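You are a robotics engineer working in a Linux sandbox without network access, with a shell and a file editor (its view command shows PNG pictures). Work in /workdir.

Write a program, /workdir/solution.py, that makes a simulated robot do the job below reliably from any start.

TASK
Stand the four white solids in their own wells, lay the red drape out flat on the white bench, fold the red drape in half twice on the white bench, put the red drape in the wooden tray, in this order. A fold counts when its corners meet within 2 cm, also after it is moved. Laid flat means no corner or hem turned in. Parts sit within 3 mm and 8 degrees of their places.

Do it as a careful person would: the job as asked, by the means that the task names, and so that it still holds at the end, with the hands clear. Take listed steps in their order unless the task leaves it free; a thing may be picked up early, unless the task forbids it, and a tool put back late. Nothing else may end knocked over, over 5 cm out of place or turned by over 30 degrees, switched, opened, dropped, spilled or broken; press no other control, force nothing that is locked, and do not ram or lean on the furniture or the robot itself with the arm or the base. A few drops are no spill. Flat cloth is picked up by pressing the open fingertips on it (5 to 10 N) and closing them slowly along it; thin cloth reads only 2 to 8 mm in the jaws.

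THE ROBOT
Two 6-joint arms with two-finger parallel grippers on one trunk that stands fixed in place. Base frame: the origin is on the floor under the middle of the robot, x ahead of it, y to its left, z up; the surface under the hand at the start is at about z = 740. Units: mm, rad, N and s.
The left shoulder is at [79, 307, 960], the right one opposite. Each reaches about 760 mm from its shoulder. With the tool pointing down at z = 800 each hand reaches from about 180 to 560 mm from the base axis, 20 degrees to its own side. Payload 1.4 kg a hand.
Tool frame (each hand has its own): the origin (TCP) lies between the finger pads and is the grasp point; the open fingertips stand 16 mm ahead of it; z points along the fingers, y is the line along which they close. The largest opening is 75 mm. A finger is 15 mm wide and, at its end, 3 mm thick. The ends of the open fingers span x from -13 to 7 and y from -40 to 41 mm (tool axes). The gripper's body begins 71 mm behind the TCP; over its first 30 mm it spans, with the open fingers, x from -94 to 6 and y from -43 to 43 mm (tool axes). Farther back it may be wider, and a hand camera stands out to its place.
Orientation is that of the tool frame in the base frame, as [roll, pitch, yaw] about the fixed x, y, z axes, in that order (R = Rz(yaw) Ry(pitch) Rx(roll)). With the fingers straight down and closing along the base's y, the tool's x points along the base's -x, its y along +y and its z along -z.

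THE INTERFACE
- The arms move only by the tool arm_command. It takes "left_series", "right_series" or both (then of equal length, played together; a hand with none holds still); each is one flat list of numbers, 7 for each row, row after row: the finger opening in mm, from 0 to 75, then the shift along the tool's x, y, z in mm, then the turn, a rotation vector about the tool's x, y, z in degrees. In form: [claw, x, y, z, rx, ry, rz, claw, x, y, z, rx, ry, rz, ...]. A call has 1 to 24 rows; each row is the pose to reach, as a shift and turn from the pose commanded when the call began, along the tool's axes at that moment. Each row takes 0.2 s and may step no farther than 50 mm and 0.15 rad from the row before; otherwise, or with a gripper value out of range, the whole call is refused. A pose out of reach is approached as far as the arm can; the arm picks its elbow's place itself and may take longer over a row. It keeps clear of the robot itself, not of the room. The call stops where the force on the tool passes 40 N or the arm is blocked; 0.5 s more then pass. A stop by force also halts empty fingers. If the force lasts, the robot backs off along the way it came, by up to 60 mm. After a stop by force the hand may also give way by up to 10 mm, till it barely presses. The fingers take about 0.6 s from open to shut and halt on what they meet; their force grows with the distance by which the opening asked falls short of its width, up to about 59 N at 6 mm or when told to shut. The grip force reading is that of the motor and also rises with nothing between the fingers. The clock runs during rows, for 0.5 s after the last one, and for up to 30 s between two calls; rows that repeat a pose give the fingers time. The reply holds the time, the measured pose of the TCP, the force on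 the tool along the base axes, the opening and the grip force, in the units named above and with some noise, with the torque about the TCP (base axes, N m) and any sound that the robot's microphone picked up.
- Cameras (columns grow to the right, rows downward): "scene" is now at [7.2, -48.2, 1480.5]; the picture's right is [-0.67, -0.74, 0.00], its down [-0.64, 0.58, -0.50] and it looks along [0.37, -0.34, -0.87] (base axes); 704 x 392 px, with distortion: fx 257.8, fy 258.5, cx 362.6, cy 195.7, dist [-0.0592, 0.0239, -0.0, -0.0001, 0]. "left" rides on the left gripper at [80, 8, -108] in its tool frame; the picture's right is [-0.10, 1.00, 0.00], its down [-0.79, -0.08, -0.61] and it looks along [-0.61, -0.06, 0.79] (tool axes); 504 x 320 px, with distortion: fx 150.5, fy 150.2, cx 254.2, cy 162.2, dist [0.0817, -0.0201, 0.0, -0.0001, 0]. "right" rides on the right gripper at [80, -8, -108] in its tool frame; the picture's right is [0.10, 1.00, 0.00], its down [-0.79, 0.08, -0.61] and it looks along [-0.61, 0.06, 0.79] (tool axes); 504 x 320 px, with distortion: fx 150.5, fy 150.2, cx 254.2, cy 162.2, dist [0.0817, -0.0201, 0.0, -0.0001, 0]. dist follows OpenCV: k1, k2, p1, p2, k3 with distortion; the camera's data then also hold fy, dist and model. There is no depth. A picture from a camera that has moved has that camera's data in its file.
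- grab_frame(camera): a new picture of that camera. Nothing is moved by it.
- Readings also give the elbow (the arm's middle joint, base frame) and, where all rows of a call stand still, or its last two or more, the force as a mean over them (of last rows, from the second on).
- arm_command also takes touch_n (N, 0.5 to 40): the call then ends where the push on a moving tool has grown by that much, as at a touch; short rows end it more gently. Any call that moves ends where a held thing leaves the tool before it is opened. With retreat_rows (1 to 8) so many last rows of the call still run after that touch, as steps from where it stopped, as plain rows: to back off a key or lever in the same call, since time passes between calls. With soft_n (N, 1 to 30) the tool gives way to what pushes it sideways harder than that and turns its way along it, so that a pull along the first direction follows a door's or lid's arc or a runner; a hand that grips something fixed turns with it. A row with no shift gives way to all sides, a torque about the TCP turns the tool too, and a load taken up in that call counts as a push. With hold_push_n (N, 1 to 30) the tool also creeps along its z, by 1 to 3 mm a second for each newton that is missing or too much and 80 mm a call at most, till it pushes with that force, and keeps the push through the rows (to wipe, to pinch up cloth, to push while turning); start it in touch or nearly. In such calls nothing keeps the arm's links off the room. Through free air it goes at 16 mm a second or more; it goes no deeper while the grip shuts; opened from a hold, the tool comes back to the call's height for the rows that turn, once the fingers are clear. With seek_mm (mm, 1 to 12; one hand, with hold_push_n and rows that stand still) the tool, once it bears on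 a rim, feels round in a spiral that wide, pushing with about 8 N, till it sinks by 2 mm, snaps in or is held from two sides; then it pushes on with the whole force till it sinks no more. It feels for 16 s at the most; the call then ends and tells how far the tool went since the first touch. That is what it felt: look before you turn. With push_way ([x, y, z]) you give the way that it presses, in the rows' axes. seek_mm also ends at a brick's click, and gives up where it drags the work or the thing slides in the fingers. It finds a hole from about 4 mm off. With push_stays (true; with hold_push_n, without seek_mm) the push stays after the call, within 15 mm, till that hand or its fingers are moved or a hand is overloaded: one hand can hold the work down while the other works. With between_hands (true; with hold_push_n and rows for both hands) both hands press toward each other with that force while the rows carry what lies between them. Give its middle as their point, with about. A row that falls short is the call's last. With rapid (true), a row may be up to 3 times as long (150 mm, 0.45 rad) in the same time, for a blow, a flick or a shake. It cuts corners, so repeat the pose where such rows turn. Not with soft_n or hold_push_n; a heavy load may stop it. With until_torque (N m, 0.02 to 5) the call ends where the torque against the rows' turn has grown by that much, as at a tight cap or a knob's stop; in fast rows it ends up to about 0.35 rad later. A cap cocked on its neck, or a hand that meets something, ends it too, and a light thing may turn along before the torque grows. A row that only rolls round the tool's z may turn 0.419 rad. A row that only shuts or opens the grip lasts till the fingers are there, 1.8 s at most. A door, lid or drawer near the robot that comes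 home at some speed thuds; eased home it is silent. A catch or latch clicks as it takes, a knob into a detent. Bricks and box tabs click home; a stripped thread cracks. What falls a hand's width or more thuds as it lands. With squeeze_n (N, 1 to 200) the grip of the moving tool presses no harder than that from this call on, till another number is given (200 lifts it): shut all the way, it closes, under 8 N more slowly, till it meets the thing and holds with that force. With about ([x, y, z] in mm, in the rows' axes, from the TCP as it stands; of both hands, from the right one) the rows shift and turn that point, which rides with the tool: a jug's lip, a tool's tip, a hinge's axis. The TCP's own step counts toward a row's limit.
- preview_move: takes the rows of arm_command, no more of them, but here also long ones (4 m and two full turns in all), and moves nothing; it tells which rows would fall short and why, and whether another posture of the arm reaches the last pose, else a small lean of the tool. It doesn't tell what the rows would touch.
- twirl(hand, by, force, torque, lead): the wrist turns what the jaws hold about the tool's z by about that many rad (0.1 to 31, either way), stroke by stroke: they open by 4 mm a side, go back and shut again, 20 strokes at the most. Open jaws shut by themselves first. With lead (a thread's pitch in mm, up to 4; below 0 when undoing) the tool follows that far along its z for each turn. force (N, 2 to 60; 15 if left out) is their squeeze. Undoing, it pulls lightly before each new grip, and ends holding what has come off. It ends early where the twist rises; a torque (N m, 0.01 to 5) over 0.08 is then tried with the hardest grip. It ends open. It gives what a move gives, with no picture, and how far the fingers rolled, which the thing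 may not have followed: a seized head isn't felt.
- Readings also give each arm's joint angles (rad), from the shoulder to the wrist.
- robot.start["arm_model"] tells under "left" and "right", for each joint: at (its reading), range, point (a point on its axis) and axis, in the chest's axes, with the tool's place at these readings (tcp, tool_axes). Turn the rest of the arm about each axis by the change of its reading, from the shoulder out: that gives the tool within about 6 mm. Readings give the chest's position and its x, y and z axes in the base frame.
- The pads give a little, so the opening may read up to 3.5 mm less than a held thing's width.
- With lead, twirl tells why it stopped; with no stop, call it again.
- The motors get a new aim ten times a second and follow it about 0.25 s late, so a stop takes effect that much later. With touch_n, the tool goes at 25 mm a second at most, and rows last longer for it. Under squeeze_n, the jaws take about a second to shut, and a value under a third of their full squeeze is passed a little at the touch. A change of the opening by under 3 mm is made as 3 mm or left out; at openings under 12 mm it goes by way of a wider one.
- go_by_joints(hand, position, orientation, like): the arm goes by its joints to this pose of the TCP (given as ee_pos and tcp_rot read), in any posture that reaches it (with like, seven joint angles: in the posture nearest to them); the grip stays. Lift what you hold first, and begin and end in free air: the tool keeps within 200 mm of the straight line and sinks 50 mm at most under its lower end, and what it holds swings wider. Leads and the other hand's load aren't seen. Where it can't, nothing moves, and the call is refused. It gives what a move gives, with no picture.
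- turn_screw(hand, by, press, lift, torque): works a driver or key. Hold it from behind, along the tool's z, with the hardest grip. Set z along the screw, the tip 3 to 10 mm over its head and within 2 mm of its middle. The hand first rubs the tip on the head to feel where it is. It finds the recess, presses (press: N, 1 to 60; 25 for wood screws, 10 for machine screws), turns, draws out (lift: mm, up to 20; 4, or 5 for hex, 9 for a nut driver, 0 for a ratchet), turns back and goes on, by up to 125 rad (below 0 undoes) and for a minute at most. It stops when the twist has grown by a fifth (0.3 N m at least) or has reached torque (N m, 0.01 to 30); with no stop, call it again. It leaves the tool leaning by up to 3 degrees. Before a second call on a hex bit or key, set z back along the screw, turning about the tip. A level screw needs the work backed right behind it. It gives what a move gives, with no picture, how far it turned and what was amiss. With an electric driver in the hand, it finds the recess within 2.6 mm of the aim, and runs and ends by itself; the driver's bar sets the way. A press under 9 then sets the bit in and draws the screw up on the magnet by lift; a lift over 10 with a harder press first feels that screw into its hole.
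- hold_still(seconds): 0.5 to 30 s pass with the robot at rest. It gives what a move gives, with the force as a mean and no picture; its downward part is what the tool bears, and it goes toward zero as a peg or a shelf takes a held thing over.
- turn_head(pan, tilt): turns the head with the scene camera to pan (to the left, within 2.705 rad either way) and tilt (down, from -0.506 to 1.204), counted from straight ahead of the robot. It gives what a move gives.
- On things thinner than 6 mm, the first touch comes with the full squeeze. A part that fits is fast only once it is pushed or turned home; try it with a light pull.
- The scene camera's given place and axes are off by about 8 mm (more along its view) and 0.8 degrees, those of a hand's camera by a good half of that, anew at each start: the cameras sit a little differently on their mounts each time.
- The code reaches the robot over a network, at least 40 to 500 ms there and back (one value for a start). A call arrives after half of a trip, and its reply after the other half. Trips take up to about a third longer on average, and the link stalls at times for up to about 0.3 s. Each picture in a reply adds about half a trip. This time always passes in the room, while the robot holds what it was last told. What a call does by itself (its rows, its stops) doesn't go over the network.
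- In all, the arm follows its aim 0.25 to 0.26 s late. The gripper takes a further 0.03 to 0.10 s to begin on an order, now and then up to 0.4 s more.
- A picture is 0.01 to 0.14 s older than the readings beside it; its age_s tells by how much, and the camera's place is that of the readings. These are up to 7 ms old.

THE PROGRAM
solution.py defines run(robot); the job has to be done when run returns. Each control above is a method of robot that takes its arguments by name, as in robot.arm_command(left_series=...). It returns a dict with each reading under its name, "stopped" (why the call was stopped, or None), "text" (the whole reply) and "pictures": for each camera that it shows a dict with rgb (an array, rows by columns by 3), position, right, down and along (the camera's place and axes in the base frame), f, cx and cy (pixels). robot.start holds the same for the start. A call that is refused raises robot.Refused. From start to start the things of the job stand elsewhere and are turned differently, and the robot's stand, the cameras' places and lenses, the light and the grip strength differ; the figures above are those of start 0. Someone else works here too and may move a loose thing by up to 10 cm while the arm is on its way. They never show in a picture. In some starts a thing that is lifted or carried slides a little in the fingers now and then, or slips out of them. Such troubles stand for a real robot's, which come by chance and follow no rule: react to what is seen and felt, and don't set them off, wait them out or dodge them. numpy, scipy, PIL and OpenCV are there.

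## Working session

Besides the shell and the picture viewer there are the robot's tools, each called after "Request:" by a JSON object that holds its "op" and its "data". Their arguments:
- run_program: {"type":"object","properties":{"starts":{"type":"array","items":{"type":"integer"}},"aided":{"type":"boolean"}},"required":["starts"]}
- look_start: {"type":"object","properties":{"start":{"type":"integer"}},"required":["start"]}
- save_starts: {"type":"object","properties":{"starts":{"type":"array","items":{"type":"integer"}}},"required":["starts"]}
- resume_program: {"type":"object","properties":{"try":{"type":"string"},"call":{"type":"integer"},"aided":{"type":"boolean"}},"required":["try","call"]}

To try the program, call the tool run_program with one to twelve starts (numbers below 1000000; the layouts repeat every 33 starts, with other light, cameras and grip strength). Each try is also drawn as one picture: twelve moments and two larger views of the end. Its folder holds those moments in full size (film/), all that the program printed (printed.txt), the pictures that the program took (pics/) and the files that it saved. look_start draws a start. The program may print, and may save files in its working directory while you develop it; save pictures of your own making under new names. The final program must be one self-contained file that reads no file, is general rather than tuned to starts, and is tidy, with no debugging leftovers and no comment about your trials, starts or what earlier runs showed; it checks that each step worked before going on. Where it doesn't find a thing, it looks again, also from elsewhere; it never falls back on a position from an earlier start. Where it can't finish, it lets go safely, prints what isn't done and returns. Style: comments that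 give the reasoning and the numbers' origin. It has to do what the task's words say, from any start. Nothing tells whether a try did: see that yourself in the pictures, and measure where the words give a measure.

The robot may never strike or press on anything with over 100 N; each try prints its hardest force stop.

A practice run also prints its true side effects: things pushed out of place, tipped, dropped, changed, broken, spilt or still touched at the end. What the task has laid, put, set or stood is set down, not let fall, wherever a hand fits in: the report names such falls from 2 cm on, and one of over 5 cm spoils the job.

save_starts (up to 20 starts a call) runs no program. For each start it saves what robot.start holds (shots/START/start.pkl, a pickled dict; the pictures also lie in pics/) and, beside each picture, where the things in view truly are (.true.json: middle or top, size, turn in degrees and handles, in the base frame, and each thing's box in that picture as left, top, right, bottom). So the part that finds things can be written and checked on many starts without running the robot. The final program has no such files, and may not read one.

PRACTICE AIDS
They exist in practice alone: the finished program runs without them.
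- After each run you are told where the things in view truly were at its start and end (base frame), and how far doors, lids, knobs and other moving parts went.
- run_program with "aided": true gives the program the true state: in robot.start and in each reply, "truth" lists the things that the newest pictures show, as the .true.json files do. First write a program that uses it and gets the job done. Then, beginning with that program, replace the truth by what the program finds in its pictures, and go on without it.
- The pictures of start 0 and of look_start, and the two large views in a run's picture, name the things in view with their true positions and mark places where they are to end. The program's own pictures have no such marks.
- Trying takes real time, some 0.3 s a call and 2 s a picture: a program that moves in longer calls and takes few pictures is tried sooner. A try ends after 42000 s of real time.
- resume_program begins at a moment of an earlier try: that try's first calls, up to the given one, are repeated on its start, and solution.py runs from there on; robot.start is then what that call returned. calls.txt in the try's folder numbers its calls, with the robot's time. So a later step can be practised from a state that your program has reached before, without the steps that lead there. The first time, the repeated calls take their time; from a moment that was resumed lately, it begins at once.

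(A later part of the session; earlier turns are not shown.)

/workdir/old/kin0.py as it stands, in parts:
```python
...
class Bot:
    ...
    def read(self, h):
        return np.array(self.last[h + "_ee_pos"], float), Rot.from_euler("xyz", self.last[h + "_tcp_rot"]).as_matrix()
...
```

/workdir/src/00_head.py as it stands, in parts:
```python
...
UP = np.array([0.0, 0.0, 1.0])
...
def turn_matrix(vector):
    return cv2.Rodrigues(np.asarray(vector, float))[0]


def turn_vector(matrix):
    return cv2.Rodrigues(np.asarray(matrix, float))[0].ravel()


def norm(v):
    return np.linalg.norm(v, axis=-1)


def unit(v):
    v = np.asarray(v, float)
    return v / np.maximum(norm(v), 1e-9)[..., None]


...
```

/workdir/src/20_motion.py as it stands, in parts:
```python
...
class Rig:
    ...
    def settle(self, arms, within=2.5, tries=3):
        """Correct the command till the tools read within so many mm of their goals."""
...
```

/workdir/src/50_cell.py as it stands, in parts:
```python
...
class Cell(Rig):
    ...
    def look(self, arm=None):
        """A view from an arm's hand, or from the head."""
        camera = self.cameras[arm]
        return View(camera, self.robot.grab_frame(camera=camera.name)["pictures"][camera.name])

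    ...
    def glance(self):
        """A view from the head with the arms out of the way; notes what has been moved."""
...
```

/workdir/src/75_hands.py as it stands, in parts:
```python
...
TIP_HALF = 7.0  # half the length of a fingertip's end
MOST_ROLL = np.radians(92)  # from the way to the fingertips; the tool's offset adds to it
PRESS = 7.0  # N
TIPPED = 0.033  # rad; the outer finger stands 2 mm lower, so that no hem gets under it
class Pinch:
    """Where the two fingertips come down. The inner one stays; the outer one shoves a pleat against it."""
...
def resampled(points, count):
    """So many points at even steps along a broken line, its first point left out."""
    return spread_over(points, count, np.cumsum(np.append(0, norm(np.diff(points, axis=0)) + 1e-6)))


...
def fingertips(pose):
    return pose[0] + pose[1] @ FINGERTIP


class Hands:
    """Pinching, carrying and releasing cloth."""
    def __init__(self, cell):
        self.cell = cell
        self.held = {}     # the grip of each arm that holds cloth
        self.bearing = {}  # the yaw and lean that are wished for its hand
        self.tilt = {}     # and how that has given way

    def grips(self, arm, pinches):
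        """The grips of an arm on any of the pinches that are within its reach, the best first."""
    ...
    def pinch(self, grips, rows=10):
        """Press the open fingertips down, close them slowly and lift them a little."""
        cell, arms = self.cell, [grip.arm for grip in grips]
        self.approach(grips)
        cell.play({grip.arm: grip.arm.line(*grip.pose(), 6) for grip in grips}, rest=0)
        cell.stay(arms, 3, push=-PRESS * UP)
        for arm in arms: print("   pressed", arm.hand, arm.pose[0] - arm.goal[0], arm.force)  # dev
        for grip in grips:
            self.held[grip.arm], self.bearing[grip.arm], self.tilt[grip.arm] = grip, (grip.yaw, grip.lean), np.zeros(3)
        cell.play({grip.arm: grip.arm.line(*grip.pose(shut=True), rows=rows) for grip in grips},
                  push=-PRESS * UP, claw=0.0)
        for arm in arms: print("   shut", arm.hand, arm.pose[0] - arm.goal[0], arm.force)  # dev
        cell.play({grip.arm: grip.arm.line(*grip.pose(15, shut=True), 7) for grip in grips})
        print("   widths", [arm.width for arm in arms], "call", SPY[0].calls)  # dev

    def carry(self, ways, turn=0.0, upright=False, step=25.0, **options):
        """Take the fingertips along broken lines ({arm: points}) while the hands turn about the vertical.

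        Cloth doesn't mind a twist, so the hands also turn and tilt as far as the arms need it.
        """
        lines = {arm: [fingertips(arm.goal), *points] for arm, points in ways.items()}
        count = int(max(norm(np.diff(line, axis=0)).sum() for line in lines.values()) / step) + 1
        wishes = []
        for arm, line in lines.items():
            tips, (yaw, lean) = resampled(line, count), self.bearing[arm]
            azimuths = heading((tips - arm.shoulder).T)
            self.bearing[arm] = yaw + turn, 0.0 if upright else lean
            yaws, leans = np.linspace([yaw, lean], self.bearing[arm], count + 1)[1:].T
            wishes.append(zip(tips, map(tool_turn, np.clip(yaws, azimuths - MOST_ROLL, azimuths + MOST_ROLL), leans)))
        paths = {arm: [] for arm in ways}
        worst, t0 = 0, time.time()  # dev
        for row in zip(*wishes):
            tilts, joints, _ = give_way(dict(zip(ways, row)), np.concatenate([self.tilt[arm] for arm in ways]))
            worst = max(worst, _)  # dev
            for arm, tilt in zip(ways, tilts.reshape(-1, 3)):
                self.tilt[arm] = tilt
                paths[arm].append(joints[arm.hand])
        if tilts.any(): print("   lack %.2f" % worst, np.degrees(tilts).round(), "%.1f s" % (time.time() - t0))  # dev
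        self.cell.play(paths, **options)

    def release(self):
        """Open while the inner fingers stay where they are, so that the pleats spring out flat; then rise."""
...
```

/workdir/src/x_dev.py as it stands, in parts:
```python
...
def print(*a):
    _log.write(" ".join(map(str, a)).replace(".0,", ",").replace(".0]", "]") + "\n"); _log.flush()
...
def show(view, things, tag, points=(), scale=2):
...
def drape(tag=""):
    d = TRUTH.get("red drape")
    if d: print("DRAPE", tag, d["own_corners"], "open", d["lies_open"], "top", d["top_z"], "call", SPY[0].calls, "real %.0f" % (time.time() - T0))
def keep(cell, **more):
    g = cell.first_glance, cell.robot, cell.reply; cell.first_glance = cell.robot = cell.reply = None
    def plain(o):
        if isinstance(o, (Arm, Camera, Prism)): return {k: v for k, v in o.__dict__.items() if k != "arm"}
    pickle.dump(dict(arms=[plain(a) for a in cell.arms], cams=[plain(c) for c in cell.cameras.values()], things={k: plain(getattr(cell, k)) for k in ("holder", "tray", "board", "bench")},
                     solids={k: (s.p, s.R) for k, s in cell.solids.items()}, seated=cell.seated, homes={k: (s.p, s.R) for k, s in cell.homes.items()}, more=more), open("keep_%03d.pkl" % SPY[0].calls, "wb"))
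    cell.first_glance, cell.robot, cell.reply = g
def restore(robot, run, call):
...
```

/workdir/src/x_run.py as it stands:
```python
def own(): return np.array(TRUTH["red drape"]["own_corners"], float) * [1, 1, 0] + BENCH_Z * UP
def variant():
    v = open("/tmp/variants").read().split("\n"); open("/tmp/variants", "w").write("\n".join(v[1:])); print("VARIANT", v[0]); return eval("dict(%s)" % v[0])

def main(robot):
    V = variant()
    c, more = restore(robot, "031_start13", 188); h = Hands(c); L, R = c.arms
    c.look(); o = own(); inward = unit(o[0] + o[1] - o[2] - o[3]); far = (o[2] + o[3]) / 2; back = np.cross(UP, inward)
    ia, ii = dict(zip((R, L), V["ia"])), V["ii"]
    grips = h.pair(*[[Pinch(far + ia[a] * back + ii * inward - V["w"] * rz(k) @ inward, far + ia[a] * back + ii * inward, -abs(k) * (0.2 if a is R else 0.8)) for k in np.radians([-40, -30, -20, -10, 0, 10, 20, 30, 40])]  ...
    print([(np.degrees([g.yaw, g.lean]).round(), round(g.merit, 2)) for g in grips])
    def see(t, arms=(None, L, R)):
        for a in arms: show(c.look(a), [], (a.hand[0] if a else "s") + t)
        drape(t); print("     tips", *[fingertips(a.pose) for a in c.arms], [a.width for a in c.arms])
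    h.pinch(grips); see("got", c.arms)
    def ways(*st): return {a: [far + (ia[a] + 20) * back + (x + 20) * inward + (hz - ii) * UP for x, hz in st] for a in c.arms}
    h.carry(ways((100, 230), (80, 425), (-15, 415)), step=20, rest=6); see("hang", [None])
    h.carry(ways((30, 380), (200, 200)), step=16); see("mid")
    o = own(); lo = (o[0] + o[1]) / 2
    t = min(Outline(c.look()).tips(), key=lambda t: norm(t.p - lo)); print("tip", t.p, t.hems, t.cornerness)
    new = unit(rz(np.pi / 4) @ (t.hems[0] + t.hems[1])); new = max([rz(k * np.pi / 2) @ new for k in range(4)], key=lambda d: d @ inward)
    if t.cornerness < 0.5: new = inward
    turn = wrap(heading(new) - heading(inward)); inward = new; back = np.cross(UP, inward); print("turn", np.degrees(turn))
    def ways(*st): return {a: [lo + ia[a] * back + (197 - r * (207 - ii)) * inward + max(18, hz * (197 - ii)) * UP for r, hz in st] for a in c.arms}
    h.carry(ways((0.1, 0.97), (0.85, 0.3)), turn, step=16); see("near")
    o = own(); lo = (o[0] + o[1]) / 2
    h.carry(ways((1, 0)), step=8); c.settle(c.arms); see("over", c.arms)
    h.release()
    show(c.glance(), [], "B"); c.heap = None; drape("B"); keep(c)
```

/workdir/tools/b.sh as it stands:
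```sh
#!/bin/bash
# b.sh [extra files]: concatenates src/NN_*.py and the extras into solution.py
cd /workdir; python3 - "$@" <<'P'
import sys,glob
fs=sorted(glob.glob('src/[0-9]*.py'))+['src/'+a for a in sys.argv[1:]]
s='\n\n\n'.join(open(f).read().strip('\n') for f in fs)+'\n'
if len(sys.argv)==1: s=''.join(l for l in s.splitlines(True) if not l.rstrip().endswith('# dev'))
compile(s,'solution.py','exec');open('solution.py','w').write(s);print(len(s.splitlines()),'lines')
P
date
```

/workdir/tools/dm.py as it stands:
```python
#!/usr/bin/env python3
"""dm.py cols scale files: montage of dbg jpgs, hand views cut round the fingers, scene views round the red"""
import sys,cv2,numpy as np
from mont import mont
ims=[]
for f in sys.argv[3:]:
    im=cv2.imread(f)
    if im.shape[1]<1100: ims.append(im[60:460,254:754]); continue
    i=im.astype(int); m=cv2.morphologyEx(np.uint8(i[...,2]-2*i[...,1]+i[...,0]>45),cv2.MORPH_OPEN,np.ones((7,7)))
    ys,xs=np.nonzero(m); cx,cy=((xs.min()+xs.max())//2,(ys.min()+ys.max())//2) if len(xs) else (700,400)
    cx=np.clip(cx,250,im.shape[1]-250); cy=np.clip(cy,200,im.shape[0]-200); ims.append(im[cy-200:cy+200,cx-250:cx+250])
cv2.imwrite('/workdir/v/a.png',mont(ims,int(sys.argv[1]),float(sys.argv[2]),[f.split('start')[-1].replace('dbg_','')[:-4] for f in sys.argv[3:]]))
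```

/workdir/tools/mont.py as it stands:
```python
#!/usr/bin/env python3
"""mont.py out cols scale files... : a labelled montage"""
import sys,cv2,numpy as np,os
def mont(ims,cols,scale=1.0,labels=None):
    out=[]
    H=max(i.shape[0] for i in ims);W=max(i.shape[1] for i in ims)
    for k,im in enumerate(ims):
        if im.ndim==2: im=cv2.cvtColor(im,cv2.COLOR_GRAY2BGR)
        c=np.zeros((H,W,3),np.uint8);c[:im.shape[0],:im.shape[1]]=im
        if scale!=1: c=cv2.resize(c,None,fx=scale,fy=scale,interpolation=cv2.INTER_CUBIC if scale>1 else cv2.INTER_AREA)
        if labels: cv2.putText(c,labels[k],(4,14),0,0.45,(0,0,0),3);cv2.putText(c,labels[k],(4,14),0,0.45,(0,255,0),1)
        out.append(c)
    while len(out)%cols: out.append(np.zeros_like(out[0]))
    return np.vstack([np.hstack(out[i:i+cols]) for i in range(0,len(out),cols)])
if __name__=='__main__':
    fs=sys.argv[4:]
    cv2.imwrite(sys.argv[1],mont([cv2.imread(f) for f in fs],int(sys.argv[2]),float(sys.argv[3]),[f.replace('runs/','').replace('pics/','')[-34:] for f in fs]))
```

View /workdir/v/a.png

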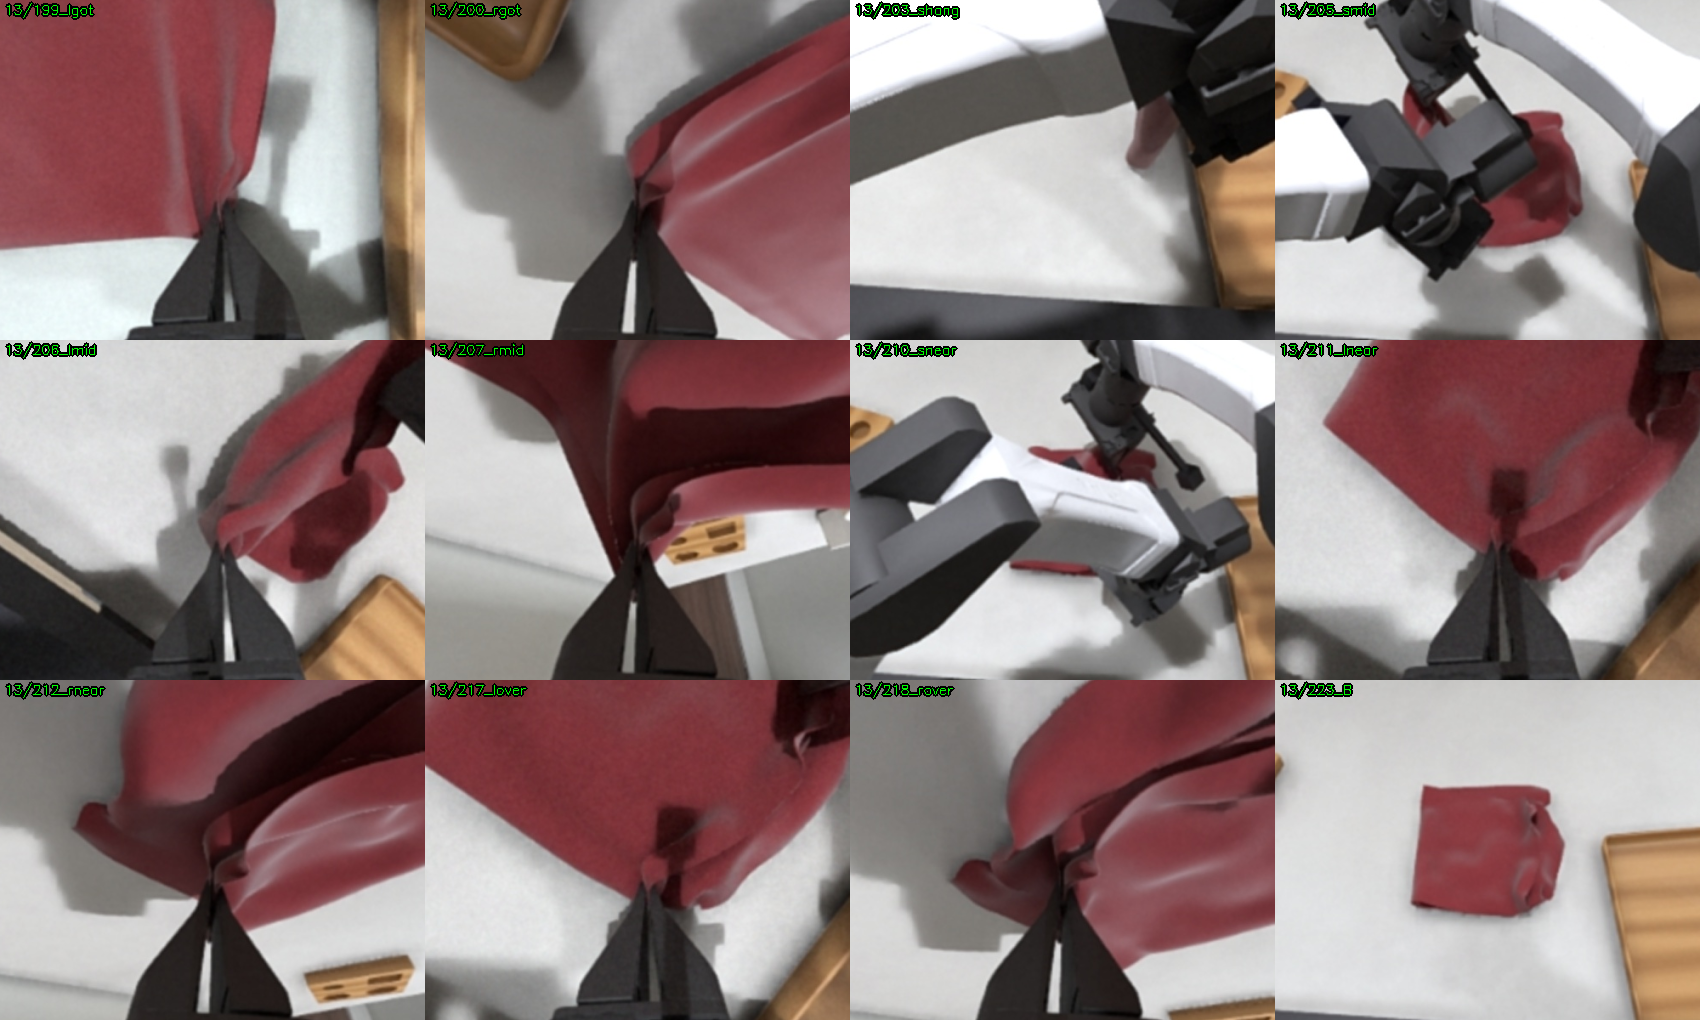

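```bash
cd /workdir
python3 - <<'E'
s=open('src/75_hands.py').read()
a=s.index('    def carry('); b=s.index('        paths = {arm: [] for arm in ways}')
s=s[:a]+'''    def carry(self, ways, turn=np.eye(3), step=25.0, **options):
        """Take the fingertips along broken lines ({arm: points}) while the hands turn by a matrix, or each by its own.

        Cloth doesn't mind a twist, so the hands give way as far as the arms need it.
        """
        lines = {arm: [fingertips(arm.goal), *points] for arm, points in ways.items()}
        count = int(max(norm(np.diff(line, axis=0)).sum() for line in lines.values()) / step) + 1
        wishes = []
        for arm, line in lines.items():
            vector = turn_vector(turn[arm] if isinstance(turn, dict) else turn)
            turns = [turn_matrix(t * vector) @ self.bearing[arm] for t in np.arange(1, count + 1) / count]
            self.bearing[arm] = turns[-1]
            wishes.append(zip(resampled(line, count), turns))
'''+s[b:]
s=s.replace("grip, (grip.yaw, grip.lean), np.zeros(3)","grip, grip.R, np.zeros(3)").replace("the yaw and lean that are wished","the turn that is wished")
s=s.replace("MOST_ROLL = np.radians(92)  # from the way to the fingertips; the tool's offset adds to it\n","")
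open('src/75_hands.py','w').write(s)
s=open('src/x_run.py').read()
s=s[:s.index('def main')]+'''
def main(robot):
    V = variant()
    c, more = restore(robot, "031_start13", 188); h = Hands(c); L, R = c.arms; arm = L
    c.look(); o = own(); inward = unit(o[1] - o[2]); back = np.cross(UP, inward)
    ia, ii = V["inset"]; inner = o[2] + ia * back + ii * inward
    g = h.grips(arm, [Pinch(inner - V["w"] * inward, inner)])[0]; print(np.degrees([g.yaw, g.lean]), g.merit)
    def see(t, arms=(None, arm)):
        for a in arms: show(c.look(a), [], (a.hand[0] if a else "s") + t)
        drape(t); print("     tips", fingertips(arm.pose), arm.width)
    h.pinch([g]); see("got", [arm])
    r = 195 - ii; mid = inner + r * inward; axis = np.cross(UP, inward)
    def ways(*st): return {arm: [mid + x * r * inward + z * UP for x, z in st]}
    k = V["peak"]
    h.carry(ways((-0.8, 0.4 * k), (-0.2, k), (0.2, k)), turn_matrix(np.radians(V["tilt"]) * axis), step=16); see("top")
    h.carry(ways((0.8, 0.5 * k)), step=16); see("near")
    h.carry(ways((1, 22)), step=8); c.settle([arm]); see("over", [arm])
    h.release(); see("up", [arm])
    show(c.glance(), [], "B"); c.heap = None; drape("B"); keep(c)
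'''
open('src/x_run.py','w').write(s)
E
cat > /tmp/variants <<'E'
inset=(85, 34), w=58, peak=150, tilt=50
inset=(30, 34), w=58, peak=150, tilt=50
E
tools/b.sh x_dev.py x_run.py
```

```text
2081 lines
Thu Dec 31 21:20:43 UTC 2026
```

Request:
{"op": "resume_program", "data": {"try": "031_start13", "call": 188, "aided": true}}

```text
start 13: the program ran to its end; ended at 459 s after 25 calls; force stops 0; side effects: drape tray was pushed out of place; picture: runs/043_start13/film.png
truly, at the start (base frame, mm): wooden holder middle [520.0, 469.0, 752.0], turned -16.0 degrees; white cube middle [220.0, 420.0, 770.0], turned -90.0 degrees; white cylinder middle [300.0, 421.0, 783.0], turned -90.0 degrees; white six-sided prism middle [321.0, 556.0, 776.0], turned -94.0 degrees; white ball middle [219.0, 504.0, 774.0], turned -90.0 degrees; red drape middle [450.0, 168.0, 758.0], its own corners [[489.0, 214.0, 741.0], [359.0, 281.0, 741.0], [456.0, 122.0, 743.0], [552.0, 99.0, 741.0]], 24% lying open; drape tray top [337.0, -213.0, 745.0], turned -81.0 degrees; parts board middle [259.0, 462.0, 747.0], turned -90.0 degrees; wooden tray middle [337.0, -213.0, 754.0], turned -81.0 degrees
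truly, at the end (base frame, mm): wooden holder middle [520.0, 469.0, 752.0], turned -16.0 degrees; white cube middle [220.0, 420.0, 770.0], turned -90.0 degrees; white cylinder middle [300.0, 421.0, 783.0], turned -90.0 degrees; white six-sided prism middle [321.0, 556.0, 776.0], turned -94.0 degrees; white ball middle [219.0, 504.0, 774.0], turned -90.0 degrees; red drape middle [400.0, 227.0, 743.0], its own corners [[481.0, 318.0, 747.0], [489.0, 324.0, 741.0], [493.0, 309.0, 764.0], [482.0, 312.0, 750.0]], 26% lying open; white bench top [496.0, 140.0, 740.0], turned 90.0 degrees; drape tray top [339.0, -268.0, 745.0], turned -81.0 degrees; parts board middle [259.0, 462.0, 747.0], turned -90.0 degrees
```

Request:
{"op": "resume_program", "data": {"try": "031_start13", "call": 188, "aided": true}}

```text
start 13: the program ran to its end; ended at 460 s after 26 calls; force stops 0; side effects: drape tray was pushed out of place; picture: runs/044_start13/film.png
truly, at the start (base frame, mm): wooden holder middle [520.0, 469.0, 752.0], turned -16.0 degrees; white cube middle [220.0, 420.0, 770.0], turned -90.0 degrees; white cylinder middle [300.0, 421.0, 783.0], turned -90.0 degrees; white six-sided prism middle [321.0, 556.0, 776.0], turned -94.0 degrees; white ball middle [219.0, 504.0, 774.0], turned -90.0 degrees; red drape middle [450.0, 168.0, 758.0], its own corners [[489.0, 214.0, 741.0], [359.0, 281.0, 741.0], [456.0, 122.0, 743.0], [552.0, 99.0, 741.0]], 24% lying open; drape tray top [337.0, -213.0, 745.0], turned -81.0 degrees; parts board middle [259.0, 462.0, 747.0], turned -90.0 degrees; wooden tray middle [337.0, -213.0, 754.0], turned -81.0 degrees
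truly, at the end (base frame, mm): wooden holder middle [520.0, 469.0, 752.0], turned -16.0 degrees; white cube middle [220.0, 420.0, 770.0], turned -90.0 degrees; white cylinder middle [300.0, 421.0, 783.0], turned -90.0 degrees; white six-sided prism middle [321.0, 556.0, 776.0], turned -94.0 degrees; white ball middle [219.0, 504.0, 774.0], turned -90.0 degrees; red drape middle [412.0, 217.0, 746.0], its own corners [[484.0, 316.0, 747.0], [493.0, 321.0, 741.0], [482.0, 311.0, 758.0], [477.0, 312.0, 755.0]], 25% lying open; white bench top [496.0, 140.0, 740.0], turned 90.0 degrees; drape tray top [339.0, -268.0, 745.0], turned -81.0 degrees; parts board middle [259.0, 462.0, 747.0], turned -90.0 degrees
```

```bash
cd /workdir && D=$(ls -d runs/* | tail -2); for d in $D; do grep -v refind $d/log.txt; done; python3 tools/dm.py 4 0.8 $(for d in $D; do ls $d/dbg*.jpg; done)
```

```text
VARIANT inset=(85, 34), w=58, peak=150, tilt=50
[ 1.9 10. ] 0.4161346328560472
   pressed left [-1.6  2.9 -1.3] [-5.2  5.6  9.7]
   shut left [-1.1 -2.5 -0.7] [ 5.8 -7.5  2.3]
   widths [4.8] call 198
DRAPE got [[476, 317, 747], [489, 324, 741], [485, -63, 741], [483, -54, 757]] open 0.48 top 780.0 call 199 real 23
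     tips [417.4 -33.2 764. ] 4.8
DRAPE top [[476, 317, 747], [489, 324, 741], [472, 133, 871], [476, 152, 888]] open 0.27 top 902.0 call 202 real 37
     tips [405.9 164.4 888.3] 4.4
DRAPE near [[476, 318, 747], [489, 324, 741], [475, 223, 808], [477, 246, 823]] open 0.26 top 833.0 call 205 real 47
     tips [405.1 259.  817.6] 4.4
DRAPE over [[476, 318, 747], [489, 324, 741], [478, 254, 764], [477, 279, 778]] open 0.25 top 783.0 call 208 real 63
     tips [405.6 291.8 763.4] 4.4
DRAPE up [[481, 318, 747], [489, 324, 741], [493, 309, 764], [482, 312, 750]] open 0.26 top 764.0 call 211 real 78
     tips [404.7 271.5 881.2] 57.5
DRAPE B [[481, 318, 747], [489, 324, 741], [493, 309, 764], [482, 312, 750]] open 0.26 top 764.0 call 213 real 81
real 81
VARIANT inset=(30, 34), w=58, peak=150, tilt=50
[ 1.9 25. ] 0.37037617665551703
   pressed left [ 0.9  0.6 -1.5] [-3.3  4.7  8.7]
   shut left [-0.1 -5.5 -0.9] [ 4.6 -6.1  2.4]
   widths [3.1] call 198
DRAPE got [[480, 311, 747], [493, 317, 741], [493, -35, 776], [483, -35, 782]] open 0.47 top 793.0 call 199 real 27
     tips [475.5 -32.8 765.6] 3.1
DRAPE top [[480, 313, 747], [493, 319, 741], [490, 174, 900], [480, 177, 902]] open 0.28 top 909.0 call 202 real 43
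     tips [470.1 168.1 890.2] 3.1
DRAPE near [[480, 314, 747], [493, 320, 741], [486, 270, 827], [477, 272, 829]] open 0.25 top 836.0 call 205 real 52
     tips [465.9 263.7 817.7] 3.1
DRAPE over [[482, 316, 748], [492, 321, 741], [479, 299, 771], [470, 301, 772]] open 0.25 top 779.0 call 209 real 67
     tips [459.5 293.3 762.1] 3.1
DRAPE up [[484, 316, 747], [493, 321, 741], [482, 311, 758], [477, 312, 755]] open 0.25 top 774.0 call 212 real 78
     tips [461.3 273.6 881.2] 58.1
DRAPE B [[484, 316, 747], [493, 321, 741], [482, 311, 758], [477, 312, 755]] open 0.25 top 774.0 call 214 real 82
real 82
```

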